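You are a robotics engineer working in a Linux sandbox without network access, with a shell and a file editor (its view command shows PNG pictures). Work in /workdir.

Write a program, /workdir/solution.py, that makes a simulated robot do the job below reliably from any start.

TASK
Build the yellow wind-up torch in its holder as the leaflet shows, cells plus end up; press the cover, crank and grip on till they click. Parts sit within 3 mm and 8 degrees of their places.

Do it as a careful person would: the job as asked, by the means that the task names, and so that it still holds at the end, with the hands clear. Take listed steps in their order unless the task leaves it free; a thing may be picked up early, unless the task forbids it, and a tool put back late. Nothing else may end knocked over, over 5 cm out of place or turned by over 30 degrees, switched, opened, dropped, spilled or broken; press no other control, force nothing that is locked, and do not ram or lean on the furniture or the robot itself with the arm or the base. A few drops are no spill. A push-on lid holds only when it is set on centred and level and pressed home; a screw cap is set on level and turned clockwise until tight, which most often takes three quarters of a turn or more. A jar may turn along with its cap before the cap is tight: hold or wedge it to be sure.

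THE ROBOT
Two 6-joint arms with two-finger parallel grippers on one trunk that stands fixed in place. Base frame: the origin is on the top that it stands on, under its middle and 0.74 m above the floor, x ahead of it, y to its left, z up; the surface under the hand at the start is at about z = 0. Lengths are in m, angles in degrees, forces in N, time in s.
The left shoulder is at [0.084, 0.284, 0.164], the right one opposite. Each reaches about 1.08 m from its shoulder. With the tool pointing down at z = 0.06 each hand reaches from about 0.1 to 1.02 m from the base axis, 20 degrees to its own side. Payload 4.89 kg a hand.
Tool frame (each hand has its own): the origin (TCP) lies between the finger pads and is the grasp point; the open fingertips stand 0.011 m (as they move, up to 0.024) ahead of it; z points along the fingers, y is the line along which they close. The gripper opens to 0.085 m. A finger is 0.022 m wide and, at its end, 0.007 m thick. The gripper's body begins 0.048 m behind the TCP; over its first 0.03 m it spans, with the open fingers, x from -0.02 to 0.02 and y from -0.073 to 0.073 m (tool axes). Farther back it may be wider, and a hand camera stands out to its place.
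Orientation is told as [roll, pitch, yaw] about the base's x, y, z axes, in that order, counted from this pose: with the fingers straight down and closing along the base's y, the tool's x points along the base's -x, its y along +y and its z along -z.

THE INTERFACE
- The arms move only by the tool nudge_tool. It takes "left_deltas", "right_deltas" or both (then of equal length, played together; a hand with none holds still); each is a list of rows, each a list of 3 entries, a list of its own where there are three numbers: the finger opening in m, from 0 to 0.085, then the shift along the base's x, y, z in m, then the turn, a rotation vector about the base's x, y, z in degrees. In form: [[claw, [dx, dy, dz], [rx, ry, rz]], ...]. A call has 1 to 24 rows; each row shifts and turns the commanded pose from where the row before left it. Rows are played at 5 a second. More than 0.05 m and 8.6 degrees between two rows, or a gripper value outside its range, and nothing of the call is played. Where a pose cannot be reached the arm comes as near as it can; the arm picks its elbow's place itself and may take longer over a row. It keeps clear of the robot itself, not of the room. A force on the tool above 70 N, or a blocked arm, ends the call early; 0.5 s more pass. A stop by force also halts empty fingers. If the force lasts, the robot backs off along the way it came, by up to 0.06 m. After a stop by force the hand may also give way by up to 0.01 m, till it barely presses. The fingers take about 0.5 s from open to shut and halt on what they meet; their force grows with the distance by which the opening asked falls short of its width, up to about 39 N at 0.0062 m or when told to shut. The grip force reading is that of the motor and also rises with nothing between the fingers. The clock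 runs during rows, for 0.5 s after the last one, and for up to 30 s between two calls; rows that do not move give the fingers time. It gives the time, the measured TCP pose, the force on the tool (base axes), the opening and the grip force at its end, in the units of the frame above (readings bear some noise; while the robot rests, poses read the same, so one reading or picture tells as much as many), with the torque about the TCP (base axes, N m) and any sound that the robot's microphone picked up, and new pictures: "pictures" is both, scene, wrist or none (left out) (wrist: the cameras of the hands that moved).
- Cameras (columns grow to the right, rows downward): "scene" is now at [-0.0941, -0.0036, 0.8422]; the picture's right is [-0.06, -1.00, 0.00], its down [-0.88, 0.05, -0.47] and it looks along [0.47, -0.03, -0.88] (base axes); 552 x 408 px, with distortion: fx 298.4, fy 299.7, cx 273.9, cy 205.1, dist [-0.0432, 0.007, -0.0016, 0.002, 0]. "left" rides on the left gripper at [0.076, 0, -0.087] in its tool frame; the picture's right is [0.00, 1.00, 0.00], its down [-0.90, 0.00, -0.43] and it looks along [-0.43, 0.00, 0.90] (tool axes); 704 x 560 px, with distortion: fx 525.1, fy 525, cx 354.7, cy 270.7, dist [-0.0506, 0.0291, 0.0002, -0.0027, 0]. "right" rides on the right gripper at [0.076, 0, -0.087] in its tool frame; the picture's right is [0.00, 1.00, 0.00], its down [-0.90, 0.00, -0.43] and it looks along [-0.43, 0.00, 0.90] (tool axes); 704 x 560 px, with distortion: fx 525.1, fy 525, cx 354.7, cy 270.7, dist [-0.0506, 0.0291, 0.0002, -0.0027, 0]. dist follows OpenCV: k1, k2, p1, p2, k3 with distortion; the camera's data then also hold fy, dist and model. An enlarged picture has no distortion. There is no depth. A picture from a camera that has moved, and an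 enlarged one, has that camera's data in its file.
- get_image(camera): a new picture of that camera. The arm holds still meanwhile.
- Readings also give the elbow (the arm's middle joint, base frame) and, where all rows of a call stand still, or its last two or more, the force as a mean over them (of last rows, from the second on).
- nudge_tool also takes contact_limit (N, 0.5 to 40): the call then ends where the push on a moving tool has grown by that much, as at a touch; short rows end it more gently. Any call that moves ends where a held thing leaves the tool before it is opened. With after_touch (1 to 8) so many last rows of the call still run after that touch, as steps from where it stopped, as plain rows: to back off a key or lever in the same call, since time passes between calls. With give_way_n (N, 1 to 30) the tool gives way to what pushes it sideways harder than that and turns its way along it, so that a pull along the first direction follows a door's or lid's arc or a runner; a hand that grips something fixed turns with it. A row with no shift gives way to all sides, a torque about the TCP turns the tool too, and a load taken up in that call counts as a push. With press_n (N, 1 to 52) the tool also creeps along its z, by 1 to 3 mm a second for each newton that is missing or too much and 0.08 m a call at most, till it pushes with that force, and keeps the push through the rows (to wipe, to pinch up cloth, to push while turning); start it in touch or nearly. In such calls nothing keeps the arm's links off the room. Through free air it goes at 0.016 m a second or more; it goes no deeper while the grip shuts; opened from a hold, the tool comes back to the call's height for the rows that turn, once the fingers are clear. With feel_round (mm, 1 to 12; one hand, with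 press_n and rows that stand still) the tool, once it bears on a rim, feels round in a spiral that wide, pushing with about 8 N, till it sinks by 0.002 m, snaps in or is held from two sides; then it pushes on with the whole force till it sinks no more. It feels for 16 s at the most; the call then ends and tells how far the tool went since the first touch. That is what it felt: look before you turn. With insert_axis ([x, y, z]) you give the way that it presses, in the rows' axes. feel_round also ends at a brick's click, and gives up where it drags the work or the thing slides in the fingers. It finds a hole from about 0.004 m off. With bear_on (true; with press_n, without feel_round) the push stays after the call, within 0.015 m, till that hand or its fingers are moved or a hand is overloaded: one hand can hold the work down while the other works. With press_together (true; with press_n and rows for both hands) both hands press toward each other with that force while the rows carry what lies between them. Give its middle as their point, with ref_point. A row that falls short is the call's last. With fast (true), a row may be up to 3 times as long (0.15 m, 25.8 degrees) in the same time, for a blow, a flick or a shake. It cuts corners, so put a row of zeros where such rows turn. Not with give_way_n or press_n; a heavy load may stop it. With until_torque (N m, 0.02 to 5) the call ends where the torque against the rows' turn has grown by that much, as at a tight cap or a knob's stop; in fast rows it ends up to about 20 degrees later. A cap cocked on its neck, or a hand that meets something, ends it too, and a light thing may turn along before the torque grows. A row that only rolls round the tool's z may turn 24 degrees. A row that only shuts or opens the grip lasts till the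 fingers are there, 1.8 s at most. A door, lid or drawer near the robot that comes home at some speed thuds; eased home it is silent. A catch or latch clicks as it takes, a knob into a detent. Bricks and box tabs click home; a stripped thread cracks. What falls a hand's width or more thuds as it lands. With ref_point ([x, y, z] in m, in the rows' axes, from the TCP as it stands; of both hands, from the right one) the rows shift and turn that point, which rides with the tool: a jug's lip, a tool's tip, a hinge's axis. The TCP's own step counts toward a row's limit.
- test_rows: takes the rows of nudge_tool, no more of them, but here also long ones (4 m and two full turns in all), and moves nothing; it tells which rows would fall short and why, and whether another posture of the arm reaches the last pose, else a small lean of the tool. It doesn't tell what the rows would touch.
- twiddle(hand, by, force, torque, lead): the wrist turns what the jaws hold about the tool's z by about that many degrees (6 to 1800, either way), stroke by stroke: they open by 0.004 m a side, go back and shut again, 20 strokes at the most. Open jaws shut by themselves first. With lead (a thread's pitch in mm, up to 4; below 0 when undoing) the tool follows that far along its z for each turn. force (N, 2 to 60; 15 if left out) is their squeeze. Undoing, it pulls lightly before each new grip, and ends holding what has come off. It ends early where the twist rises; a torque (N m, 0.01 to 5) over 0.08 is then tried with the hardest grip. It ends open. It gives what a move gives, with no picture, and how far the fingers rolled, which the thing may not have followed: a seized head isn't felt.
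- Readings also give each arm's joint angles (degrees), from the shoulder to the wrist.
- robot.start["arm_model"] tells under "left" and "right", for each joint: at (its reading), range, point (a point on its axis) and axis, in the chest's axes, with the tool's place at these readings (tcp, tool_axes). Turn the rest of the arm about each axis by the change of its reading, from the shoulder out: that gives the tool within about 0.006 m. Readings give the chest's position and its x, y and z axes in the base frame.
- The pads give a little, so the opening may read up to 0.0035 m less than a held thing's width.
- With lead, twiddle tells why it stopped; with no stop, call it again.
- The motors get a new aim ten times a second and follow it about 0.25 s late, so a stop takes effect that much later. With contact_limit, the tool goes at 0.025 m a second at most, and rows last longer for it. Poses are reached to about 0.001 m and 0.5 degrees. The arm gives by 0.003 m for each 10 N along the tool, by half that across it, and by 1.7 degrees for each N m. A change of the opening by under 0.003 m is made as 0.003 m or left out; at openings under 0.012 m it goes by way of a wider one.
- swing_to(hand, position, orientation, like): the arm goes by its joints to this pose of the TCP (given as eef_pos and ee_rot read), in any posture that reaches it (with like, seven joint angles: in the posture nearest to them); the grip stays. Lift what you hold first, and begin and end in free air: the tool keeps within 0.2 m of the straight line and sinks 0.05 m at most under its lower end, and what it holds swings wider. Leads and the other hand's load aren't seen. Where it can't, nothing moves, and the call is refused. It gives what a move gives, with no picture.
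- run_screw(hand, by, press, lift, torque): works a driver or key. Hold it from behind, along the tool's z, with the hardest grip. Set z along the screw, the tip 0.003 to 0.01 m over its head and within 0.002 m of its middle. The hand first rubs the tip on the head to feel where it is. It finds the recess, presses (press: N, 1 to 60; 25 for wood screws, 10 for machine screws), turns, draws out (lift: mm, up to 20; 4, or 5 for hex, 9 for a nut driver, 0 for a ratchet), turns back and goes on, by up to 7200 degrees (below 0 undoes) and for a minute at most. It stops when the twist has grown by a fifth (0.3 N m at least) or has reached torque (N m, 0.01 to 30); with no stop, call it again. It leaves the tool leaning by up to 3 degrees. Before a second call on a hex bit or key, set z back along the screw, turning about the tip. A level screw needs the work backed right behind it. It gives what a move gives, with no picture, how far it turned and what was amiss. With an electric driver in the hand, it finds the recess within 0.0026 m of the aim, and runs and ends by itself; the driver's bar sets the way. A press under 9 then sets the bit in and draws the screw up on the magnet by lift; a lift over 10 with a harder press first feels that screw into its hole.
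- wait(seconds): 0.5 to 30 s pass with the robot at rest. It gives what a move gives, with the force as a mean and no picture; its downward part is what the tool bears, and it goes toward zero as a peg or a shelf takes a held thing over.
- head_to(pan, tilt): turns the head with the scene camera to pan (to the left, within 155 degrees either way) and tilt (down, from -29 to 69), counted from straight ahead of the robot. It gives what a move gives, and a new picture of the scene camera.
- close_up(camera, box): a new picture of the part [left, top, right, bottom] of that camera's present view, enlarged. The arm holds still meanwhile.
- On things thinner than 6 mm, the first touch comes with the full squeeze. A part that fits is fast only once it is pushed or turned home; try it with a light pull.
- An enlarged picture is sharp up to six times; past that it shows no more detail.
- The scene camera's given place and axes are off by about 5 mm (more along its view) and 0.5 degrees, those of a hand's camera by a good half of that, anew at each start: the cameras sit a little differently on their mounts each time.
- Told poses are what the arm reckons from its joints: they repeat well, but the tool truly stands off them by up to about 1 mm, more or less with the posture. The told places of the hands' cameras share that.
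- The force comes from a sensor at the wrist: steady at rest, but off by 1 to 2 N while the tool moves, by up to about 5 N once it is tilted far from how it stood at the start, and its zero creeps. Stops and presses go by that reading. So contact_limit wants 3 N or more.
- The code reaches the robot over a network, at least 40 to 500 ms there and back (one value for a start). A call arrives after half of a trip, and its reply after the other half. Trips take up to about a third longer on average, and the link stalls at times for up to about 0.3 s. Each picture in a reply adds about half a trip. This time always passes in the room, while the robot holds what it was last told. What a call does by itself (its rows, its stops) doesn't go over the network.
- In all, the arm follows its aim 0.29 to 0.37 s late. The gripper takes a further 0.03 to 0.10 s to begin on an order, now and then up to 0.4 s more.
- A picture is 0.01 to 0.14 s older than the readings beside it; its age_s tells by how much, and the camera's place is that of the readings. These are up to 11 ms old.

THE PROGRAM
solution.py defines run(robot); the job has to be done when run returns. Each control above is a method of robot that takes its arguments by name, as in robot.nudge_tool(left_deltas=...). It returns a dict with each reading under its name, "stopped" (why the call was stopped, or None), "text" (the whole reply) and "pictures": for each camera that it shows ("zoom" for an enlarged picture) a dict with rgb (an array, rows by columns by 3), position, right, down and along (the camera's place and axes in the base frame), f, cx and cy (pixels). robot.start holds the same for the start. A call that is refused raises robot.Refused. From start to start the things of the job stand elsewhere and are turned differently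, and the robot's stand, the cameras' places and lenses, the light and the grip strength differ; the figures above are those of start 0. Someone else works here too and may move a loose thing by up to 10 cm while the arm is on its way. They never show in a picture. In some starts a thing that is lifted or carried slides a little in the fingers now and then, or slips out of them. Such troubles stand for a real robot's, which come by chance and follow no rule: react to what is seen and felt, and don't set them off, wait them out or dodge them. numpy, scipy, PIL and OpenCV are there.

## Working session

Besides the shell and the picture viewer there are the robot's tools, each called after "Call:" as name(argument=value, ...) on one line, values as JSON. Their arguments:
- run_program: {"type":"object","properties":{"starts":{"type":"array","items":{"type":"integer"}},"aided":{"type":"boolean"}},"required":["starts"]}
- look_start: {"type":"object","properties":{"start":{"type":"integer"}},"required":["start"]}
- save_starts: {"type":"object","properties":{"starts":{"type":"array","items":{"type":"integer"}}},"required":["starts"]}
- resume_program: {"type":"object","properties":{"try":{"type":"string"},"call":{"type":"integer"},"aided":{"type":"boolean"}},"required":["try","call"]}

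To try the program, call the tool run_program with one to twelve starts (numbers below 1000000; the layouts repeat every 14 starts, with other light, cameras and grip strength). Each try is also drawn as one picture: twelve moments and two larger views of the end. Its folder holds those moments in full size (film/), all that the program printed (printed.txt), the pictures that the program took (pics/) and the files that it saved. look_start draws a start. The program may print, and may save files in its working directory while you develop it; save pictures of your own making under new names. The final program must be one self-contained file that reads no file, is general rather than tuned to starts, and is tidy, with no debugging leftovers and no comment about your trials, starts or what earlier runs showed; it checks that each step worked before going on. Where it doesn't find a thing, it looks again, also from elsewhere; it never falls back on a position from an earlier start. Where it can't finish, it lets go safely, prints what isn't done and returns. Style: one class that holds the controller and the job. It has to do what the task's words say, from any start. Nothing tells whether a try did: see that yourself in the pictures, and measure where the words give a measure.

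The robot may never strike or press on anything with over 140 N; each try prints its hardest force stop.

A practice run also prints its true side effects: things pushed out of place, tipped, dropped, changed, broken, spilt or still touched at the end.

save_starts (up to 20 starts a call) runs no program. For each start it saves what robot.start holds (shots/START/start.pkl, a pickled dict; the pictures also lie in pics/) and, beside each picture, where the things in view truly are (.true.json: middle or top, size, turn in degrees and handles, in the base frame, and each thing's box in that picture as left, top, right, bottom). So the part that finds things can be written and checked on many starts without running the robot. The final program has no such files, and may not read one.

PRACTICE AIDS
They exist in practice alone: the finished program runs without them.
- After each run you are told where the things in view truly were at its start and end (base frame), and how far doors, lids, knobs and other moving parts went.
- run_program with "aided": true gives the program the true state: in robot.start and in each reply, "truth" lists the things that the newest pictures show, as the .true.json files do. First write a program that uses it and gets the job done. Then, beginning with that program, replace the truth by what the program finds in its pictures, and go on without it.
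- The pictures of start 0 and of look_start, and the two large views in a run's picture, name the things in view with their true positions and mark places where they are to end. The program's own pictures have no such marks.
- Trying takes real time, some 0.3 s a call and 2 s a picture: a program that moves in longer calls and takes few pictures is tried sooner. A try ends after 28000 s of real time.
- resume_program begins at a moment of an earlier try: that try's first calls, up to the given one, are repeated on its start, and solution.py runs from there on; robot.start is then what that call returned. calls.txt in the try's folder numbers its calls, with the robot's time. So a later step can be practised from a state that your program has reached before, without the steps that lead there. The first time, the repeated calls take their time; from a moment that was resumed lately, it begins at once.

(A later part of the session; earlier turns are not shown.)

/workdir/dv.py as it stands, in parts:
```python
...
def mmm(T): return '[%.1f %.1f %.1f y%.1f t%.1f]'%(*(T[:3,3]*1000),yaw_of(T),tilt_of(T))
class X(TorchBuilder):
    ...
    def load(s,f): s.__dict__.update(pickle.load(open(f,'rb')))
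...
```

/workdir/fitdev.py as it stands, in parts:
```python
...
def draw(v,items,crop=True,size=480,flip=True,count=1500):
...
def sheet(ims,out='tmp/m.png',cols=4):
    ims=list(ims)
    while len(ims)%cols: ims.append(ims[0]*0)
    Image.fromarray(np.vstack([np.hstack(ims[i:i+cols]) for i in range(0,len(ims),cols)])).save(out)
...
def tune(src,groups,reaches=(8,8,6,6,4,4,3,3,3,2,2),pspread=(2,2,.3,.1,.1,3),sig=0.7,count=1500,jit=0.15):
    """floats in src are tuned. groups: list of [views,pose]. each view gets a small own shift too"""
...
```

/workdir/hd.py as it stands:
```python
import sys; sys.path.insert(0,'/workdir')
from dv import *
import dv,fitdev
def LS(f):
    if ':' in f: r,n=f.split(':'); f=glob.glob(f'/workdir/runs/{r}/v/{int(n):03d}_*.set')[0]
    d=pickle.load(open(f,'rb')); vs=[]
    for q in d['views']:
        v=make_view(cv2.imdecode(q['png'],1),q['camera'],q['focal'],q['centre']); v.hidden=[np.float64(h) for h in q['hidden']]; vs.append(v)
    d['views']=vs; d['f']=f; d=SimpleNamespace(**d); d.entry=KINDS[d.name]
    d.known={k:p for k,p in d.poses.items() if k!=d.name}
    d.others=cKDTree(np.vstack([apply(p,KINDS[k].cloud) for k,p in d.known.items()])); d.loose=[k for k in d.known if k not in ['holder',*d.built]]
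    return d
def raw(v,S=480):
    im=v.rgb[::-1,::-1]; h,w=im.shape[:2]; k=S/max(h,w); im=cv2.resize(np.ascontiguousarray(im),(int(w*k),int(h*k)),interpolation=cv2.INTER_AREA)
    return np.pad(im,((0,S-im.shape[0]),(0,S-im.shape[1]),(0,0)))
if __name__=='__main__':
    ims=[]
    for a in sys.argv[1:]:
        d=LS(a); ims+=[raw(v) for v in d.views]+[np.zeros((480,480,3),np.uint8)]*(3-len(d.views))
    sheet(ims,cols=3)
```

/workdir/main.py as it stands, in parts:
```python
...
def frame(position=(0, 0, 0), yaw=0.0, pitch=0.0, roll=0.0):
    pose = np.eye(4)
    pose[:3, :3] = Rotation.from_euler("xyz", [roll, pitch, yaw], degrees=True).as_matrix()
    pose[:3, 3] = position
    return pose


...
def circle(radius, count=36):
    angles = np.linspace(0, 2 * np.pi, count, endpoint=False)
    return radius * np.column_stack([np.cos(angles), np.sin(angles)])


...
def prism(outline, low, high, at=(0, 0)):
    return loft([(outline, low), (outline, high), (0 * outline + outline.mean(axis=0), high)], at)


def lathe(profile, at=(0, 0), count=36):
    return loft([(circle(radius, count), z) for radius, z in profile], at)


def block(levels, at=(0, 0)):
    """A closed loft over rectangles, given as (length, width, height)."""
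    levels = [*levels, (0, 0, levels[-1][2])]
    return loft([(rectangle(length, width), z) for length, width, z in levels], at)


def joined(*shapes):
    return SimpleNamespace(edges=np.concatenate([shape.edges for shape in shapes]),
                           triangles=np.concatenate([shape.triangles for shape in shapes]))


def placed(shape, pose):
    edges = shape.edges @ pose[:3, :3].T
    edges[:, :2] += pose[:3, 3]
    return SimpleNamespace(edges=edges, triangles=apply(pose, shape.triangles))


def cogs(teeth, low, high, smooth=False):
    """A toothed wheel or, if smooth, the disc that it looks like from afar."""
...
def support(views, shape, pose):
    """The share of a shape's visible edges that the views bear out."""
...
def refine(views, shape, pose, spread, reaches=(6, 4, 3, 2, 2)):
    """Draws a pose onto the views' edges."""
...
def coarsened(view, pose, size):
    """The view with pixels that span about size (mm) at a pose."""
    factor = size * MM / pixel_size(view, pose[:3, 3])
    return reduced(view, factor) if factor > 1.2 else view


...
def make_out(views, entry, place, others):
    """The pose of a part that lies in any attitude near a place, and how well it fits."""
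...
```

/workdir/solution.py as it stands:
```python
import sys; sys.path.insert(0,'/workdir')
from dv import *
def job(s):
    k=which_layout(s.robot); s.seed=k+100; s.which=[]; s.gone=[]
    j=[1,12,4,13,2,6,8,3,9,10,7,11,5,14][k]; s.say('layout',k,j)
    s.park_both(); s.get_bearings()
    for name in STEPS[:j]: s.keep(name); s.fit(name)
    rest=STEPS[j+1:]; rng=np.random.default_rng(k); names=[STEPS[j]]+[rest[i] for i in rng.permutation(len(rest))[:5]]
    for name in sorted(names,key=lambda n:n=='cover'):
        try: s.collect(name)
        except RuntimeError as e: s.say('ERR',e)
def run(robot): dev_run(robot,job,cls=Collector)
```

```bash
cd /workdir && cat > tmp/h5.py <<'E'
import sys; sys.path.insert(0,'/workdir')
from hd import *
ims=[]
for a in sys.argv[1:]:
    d=LS('028_start'+a); fitdev.DEBUG=[1]; pose,score=make_out(d.views,d.entry,d.spot,d.others)
    for st in fitdev.DEBUG[1:]: print(a,[(mmm(p),round(s,2)) for p,s in st[:3]])
    ims+=[draw(v,[(d.entry.shape,pose)],size=330,count=500) for v in d.views]
sheet(ims,cols=6)
E
OMP_NUM_THREADS=1 python tmp/h5.py 56:30 61:56 62:63 64:77 66:108 58:51
```

```text
56:30 [('[124.5 62.7 11.7 y-119.9 t170.9]', np.float64(0.53)), ('[124.9 62.7 13.2 y120.0 t170.2]', np.float64(0.49)), ('[124.5 63.3 6.2 y-60.0 t10.4]', np.float64(0.47))]
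56:30 [('[124.5 62.9 11.9 y-119.9 t172.9]', np.float64(0.5)), ('[124.8 63.2 9.6 y120.0 t6.3]', np.float64(0.48)), ('[124.3 63.7 6.6 y-59.9 t9.8]', np.float64(0.47))]
56:30 [('[124.9 63.2 9.6 y123.4 t6.9]', np.float64(0.29)), ('[124.4 62.8 11.8 y-121.2 t173.8]', np.float64(0.29)), ('[124.4 63.7 6.6 y-58.6 t8.3]', np.float64(0.28))]
61:56 [('[167.5 128.9 -2.6 y0.1 t0.6]', np.float64(0.64)), ('[159.0 132.6 13.9 y168.5 t119.9]', np.float64(0.41)), ('[170.2 122.0 15.7 y-87.0 t121.0]', np.float64(0.4))]
61:56 [('[167.0 129.2 -2.1 y0.1 t0.5]', np.float64(0.56)), ('[158.8 132.3 14.0 y168.4 t120.3]', np.float64(0.34)), ('[167.2 129.3 2.2 y-180.0 t174.8]', np.float64(0.34))]
61:56 [('[166.9 129.2 -2.2 y5.0 t1.6]', np.float64(0.33)), ('[159.0 132.3 14.1 y164.0 t120.3]', np.float64(0.18)), ('[167.1 129.3 2.4 y179.2 t173.9]', np.float64(0.16))]
62:63 [('[103.5 -83.2 1.6 y-8.0 t90.0]', np.float64(0.31)), ('[108.2 -81.8 -0.3 y-164.5 t89.5]', np.float64(0.17)), ('[104.7 -82.2 5.0 y-85.2 t105.4]', np.float64(0.17))]
62:63 [('[104.0 -83.0 1.6 y-155.1 t90.3]', np.float64(0.3)), ('[105.3 -81.8 5.4 y-81.5 t104.8]', np.float64(0.2)), ('[106.0 -81.9 6.6 y-102.5 t117.8]', np.float64(0.18))]
62:63 [('[104.1 -83.0 1.7 y-163.9 t90.5]', np.float64(0.24)), ('[105.4 -81.7 5.5 y-73.8 t104.6]', np.float64(0.18)), ('[108.4 -81.8 0.0 y-117.1 t77.0]', np.float64(0.16))]
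64:77 [('[122.4 -157.1 1.2 y91.1 t78.5]', np.float64(0.65)), ('[121.5 -130.0 3.7 y-55.9 t88.8]', np.float64(0.64)), ('[121.7 -130.6 7.9 y86.5 t102.8]', np.float64(0.64))]
64:77 [('[121.6 -130.6 6.4 y83.0 t99.2]', np.float64(0.65)), ('[122.0 -157.8 3.6 y172.2 t91.3]', np.float64(0.64)), ('[122.8 -157.6 1.7 y84.5 t84.3]', np.float64(0.59))]
64:77 [('[122.6 -157.7 2.2 y89.4 t87.1]', np.float64(0.51)), ('[121.6 -130.5 6.0 y83.5 t99.5]', np.float64(0.5)), ('[122.2 -156.8 7.5 y-89.1 t104.8]', np.float64(0.49))]
66:108 [('[223.4 -64.7 26.8 y-92.3 t89.4]', np.float64(0.58)), ('[223.3 -66.1 26.8 y87.7 t89.4]', np.float64(0.57)), ('[250.0 -65.7 26.9 y-92.3 t90.4]', np.float64(0.56))]
66:108 [('[223.5 -64.2 27.2 y-92.9 t88.7]', np.float64(0.82)), ('[223.3 -66.5 27.3 y87.0 t88.8]', np.float64(0.76)), ('[250.2 -65.5 27.6 y-92.9 t91.4]', np.float64(0.74))]
66:108 [('[223.4 -64.2 27.1 y-93.0 t88.7]', np.float64(0.66)), ('[223.2 -66.6 27.1 y87.0 t88.8]', np.float64(0.57)), ('[250.1 -65.7 27.6 y-92.9 t91.5]', np.float64(0.52))]
58:51 [('[189.5 -182.6 7.4 y11.1 t90.1]', np.float64(0.7)), ('[188.6 -208.6 7.3 y-151.9 t89.7]', np.float64(0.69)), ('[188.6 -208.7 7.3 y26.9 t89.7]', np.float64(0.69))]
58:51 [('[189.8 -182.6 6.8 y-70.9 t88.3]', np.float64(0.78)), ('[189.7 -182.6 7.0 y-69.2 t88.8]', np.float64(0.76)), ('[188.5 -208.6 7.0 y47.8 t89.3]', np.float64(0.75))]
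58:51 [('[188.6 -208.5 6.8 y-133.2 t89.4]', np.float64(0.74)), ('[188.6 -208.5 6.8 y52.5 t89.3]', np.float64(0.73)), ('[189.8 -182.5 7.1 y-127.4 t90.7]', np.float64(0.71))]
```

View /workdir/tmp/m.png

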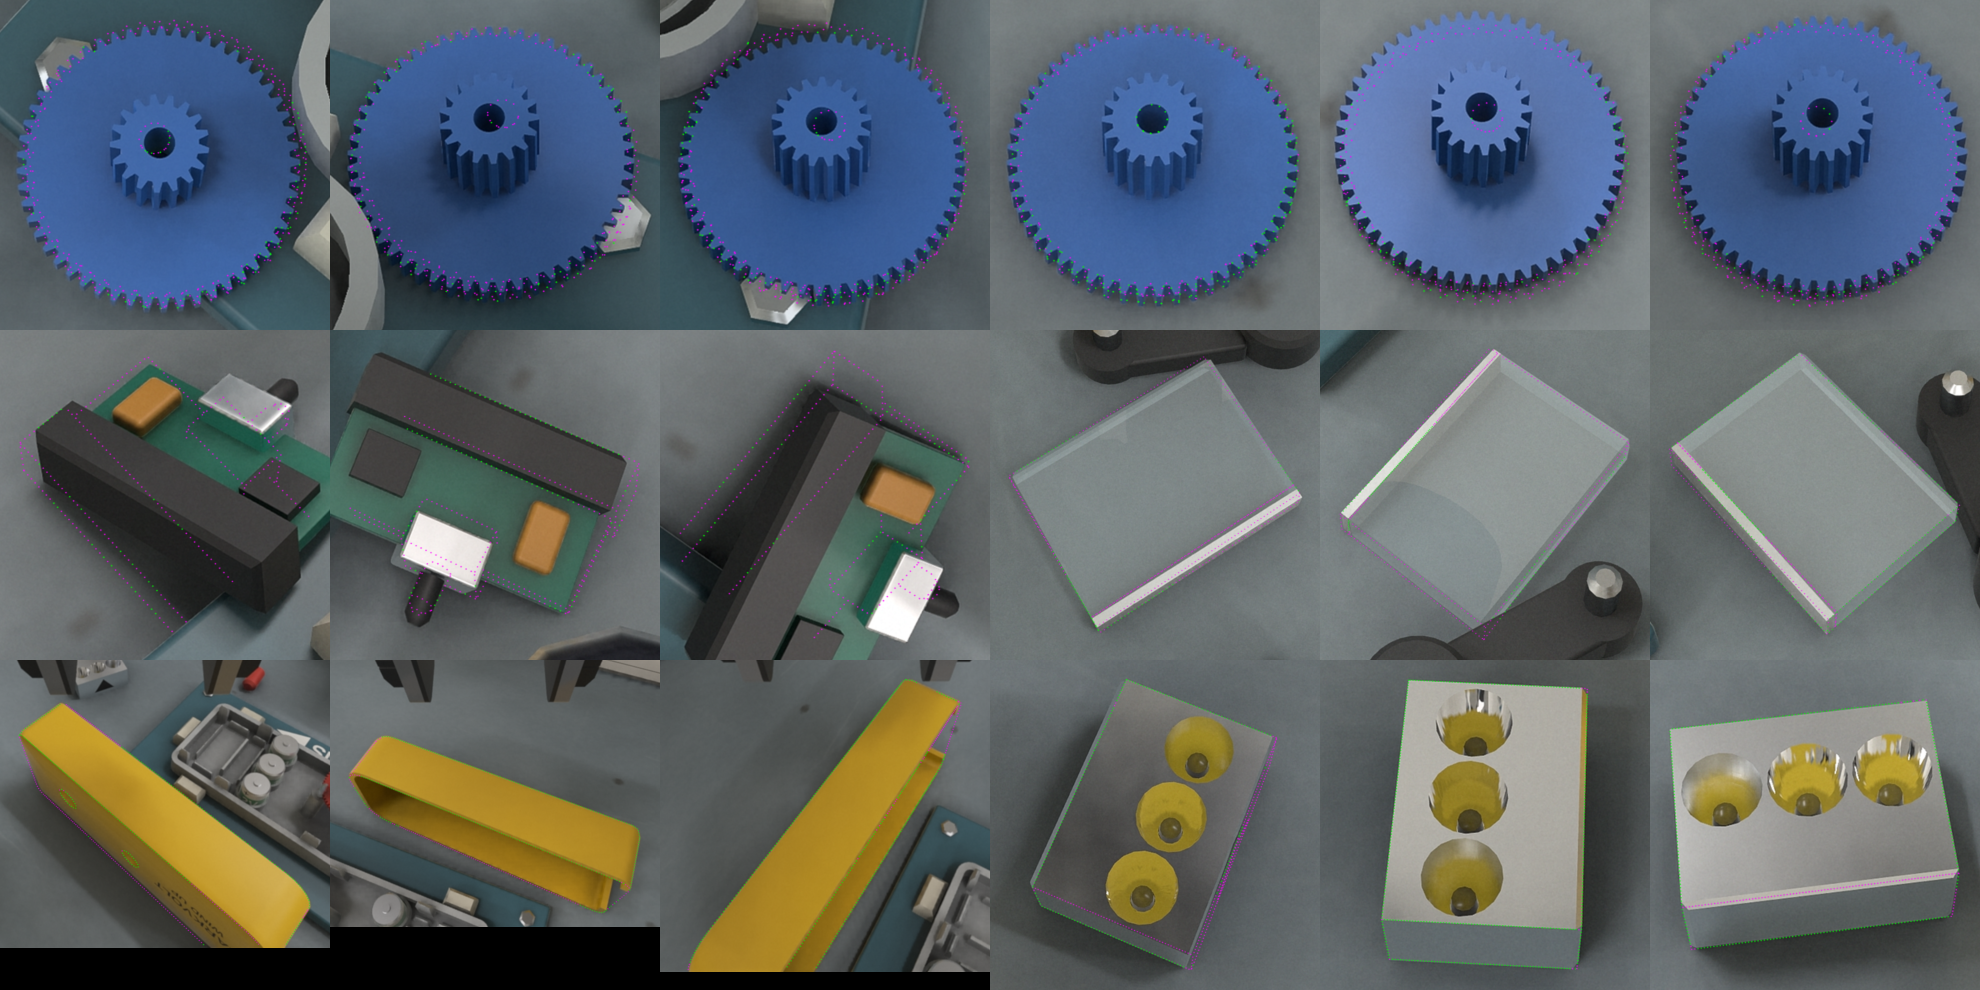

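```bash
cd /workdir && cat > tmp/h6.py <<'E'
import sys; sys.path.insert(0,'/workdir')
from hd import *
def G(a,flip=None):
    d=LS('028_start'+a); T=pickle.load(open(d.f+'.pose','rb'))
    if flip is not None: T=T@flip
    return [d.views,T]
def ring(r,at,axis=None):
    return placed(lathe([(r,0),(r,.02)],count=24),frame(np.array(at)*MM,pitch=axis or 0))
fitdev.ring=ring
ims=[]
def go(src,specs,flips=(np.eye(4),),**k):
    S=eval(src,fitdev.__dict__); g=[]
    for a in specs:
        v,T=G(a); g.append([v,max((refine(v,S,T@F,FREE,(8,5,3)) for F in flips),key=lambda T:support([coarsened(q,T,.3) for q in v],S,T))])
    S=tune(src,g,pspread=(1,1,1,2,2,2),jit=.1,**k)
    ims.extend(draw(v,[(S,g[0][1])],size=330,count=500) for v in g[0][0])
F=[frame((0,0,.013))@frame(yaw=a,roll=b)@frame((0,0,-.013)) for a in(0,180) for b in (0,180)]
go("joined(block([(13.5,35,0),(14.8,36.0,1.0),(14.8,36.0,26.0)]),prism(np.array([(5.3,0),(-4.7,7.1),(-4.7,-7.1)]),26,26.1),ring(5.2,(7.4,0,16.5),90),ring(5.2,(7.4,11.2,16.5),90),ring(5.2,(7.4,-11.2,16.5),90))".replace('(7.4,','(74/10,').replace('26,26.1','26,261/10'),['58:51','61:64','62:67','66:92','67:84'],F)
go("lathe([(3.0,0),(7.0,0),(7.0,14.0),(5.5,15.5),(0,15.5)])",['58:55','63:45'])
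go("lathe([(2.0,0),(5.0,0),(5.0,15.5),(3.2,17.5),(0,17.5)])",['64:69','66:96'])
go("joined(lathe([(11.4,0),(12.1,0.8),(12.1,9.3),(11.5,10),(0,10)]),lathe([(12.15,2.5),(12.15,7.5)]),cogs(13,10,20))",['60:37','58:34','63:49'])
sheet(ims,cols=6)
E
OMP_NUM_THREADS=1 python tmp/h6.py
```

```text
joined(block([(13.16,35,0),(14.70,36.16,0.81),(14.82,36.15,26.15)]),prism(np.array([(5.86,0),(-4.01,7.69),(-4.09,-7.08)]),26,261/10),ring(5.20,(74/10,0,16.50),90),ring(5.20,(74/10,11.20,16.50),90),ring(5.20,(74/10,-11.20,16.50),90))
  at [ 188.573 -208.621    6.835] yaw 5.19 tilt 89.99 support [0.443 0.941 0.914]
  at [ 169.82  -169.389    6.589] yaw -120.96 tilt 90.04 support [0.423 0.769 0.887]
  at [ 177.415 -140.049    7.495] yaw 125.45 tilt 90.06 support [0.856 0.874 0.617]
  at [ 153.242 -184.372    7.362] yaw -135.14 tilt 90.14 support [0.845 0.698 0.585]
  at [ 227.966 -211.684    7.546] yaw 174.79 tilt 89.80 support [0.929 0.915 0.543]
lathe([(3.00,0),(7.04,0),(7.02,14.08),(5.39,15.61),(0,15.50)])
  at [ -39.68  -253.605    6.558] yaw 60.25 tilt 89.82 support [0.275 0.501 0.923]
  at [130.112 269.06    6.582] yaw 4.06 tilt 90.00 support [0.941 0.94  0.229]
lathe([(2.00,0),(5.05,0),(5.03,15.56),(3.13,17.56),(0,17.50)])
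  at [ 193.778 -117.901    5.569] yaw -165.75 tilt 89.96 support [0.805 0.497 0.512]
  at [ 84.676 -85.474   4.736] yaw -47.69 tilt 89.64 support [0.531 0.893 0.536]
joined(lathe([(11.02,0),(12.01,1.00),(12.05,9.37),(11.46,10),(0,10)]),lathe([(12.11,3.02),(12.08,7.40)]),cogs(13,10,20))
  at [252.508 -60.789  15.077] yaw -105.40 tilt 130.53 support [0.515 0.546 0.253]
  at [140.253  74.615   7.668] yaw 0.70 tilt 0.30 support [0.606 0.47  0.626]
  at [200.918 -38.541   0.074] yaw 13.83 tilt 0.52 support [0.726 0.703 0.628]
```

```bash
cd /workdir && python - <<'E'
s=open('tmp/h6.py').read()
s=s.replace("lathe([(r,0),(r,.02)],count=24)","prism(circle(r,24),0,.05)")
s=s.replace('"lathe([(3.0,0),(7.0,0),(7.0,14.0),(5.5,15.5),(0,15.5)])"','"joined(ring(3.0,(0,0,0),180),lathe([(7.0,0),(7.0,14.0),(5.5,15.5),(0,15.5)]))"')
s=s.replace('"lathe([(2.0,0),(5.0,0),(5.0,15.5),(3.2,17.5),(0,17.5)])"','"joined(ring(2.0,(0,0,0),180),lathe([(5.0,0),(5.0,15.5),(3.2,17.5),(0,17.5)]))"')
s=s.replace("(74/10,","(75/10,")
open('tmp/h6.py','w').write(s)
E
OMP_NUM_THREADS=1 python tmp/h6.py
```

```text
joined(block([(13.18,35,0),(14.70,36.16,0.80),(14.81,36.15,26.15)]),prism(np.array([(5.86,0),(-4.01,7.70),(-4.09,-7.06)]),26,261/10),ring(5.20,(75/10,0,16.50),90),ring(5.20,(75/10,11.20,16.50),90),ring(5.20,(75/10,-11.20,16.50),90))
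  at [ 188.577 -208.615    6.825] yaw 25.06 tilt 89.96 support [0.428 0.94  0.922]
  at [ 169.821 -169.383    6.587] yaw -120.83 tilt 90.04 support [0.414 0.769 0.881]
  at [ 177.412 -140.051    7.492] yaw 133.38 tilt 90.05 support [0.846 0.873 0.623]
  at [ 153.25  -184.374    7.363] yaw -137.55 tilt 90.13 support [0.843 0.688 0.592]
  at [ 227.973 -211.683    7.537] yaw 172.85 tilt 89.82 support [0.931 0.911 0.523]
joined(ring(3.69,(0,0,0),180),lathe([(7.04,0),(7.03,14.06),(5.43,15.60),(0,15.50)]))
  at [ -39.702 -253.635    6.495] yaw 78.85 tilt 89.90 support [0.363 0.523 0.877]
  at [130.123 269.06    6.599] yaw -8.32 tilt 90.09 support [0.875 0.884 0.234]
joined(ring(2.76,(0,0,0),180),lathe([(5.06,0),(5.03,15.54),(3.12,17.55),(0,17.50)]))
  at [ 193.789 -117.929    5.564] yaw -164.83 tilt 89.91 support [0.787 0.478 0.53 ]
  at [ 84.667 -85.474   4.765] yaw -56.92 tilt 89.80 support [0.561 0.888 0.529]
joined(lathe([(11.02,0),(12.01,1.00),(12.05,9.37),(11.46,10),(0,10)]),lathe([(12.11,3.02),(12.08,7.40)]),cogs(13,10,20))
  at [252.508 -60.789  15.077] yaw -105.40 tilt 130.53 support [0.515 0.546 0.253]
  at [140.253  74.615   7.668] yaw 0.70 tilt 0.30 support [0.606 0.47  0.626]
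  at [200.918 -38.541   0.074] yaw 13.83 tilt 0.52 support [0.726 0.703 0.628]
```

```bash
cd /workdir && ls && wc -l src/*.py && cat devsol.sh build.sh final.py
```

```text
__pycache__
ba.py
build.sh
dev.py
devsol.sh
dv.py
final.py
fitdev.py
geo.py
hd.py
kin.py
lg.sh
main.py
mont.py
mv.py
pics
rs.py
runs
shots
solution.py
src
start0
sv.py
tmp
vm.py
    65 src/10_head.py
   197 src/20_arm.py
   119 src/30_shapes.py
   157 src/35_parts.py
   303 src/40_vision.py
   124 src/45_survey.py
   115 src/47_hunt.py
    90 src/50_grasps.py
   288 src/60_motion.py
   207 src/70_seeing.py
   433 src/80_job.py
  2098 total
sh /workdir/build.sh
cat > /workdir/solution.py <<'F'
import sys; sys.path.insert(0,'/workdir')
from dv import *
def run(robot): dev_run(robot)
F
cat src/*.py > main.py
"""Strips the development lines from main.py and writes solution.py."""
import re,sys
out=[]
for l in open('/workdir/main.py'):
    t=l.strip()
    if re.match(r'self\.(note|say|stock|keep|keep_views)\(',t) or t.startswith(('if DEBUG','DEBUG =')): continue
    out.append(l.replace(' and not DEBUG',''))
s=''.join(out); assert 'DEBUG' not in s and 'self.say' not in s and 'self.note' not in s
compile(s,'s','exec'); open(sys.argv[1] if len(sys.argv)>1 else '/workdir/solution.py','w').write(s)
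```

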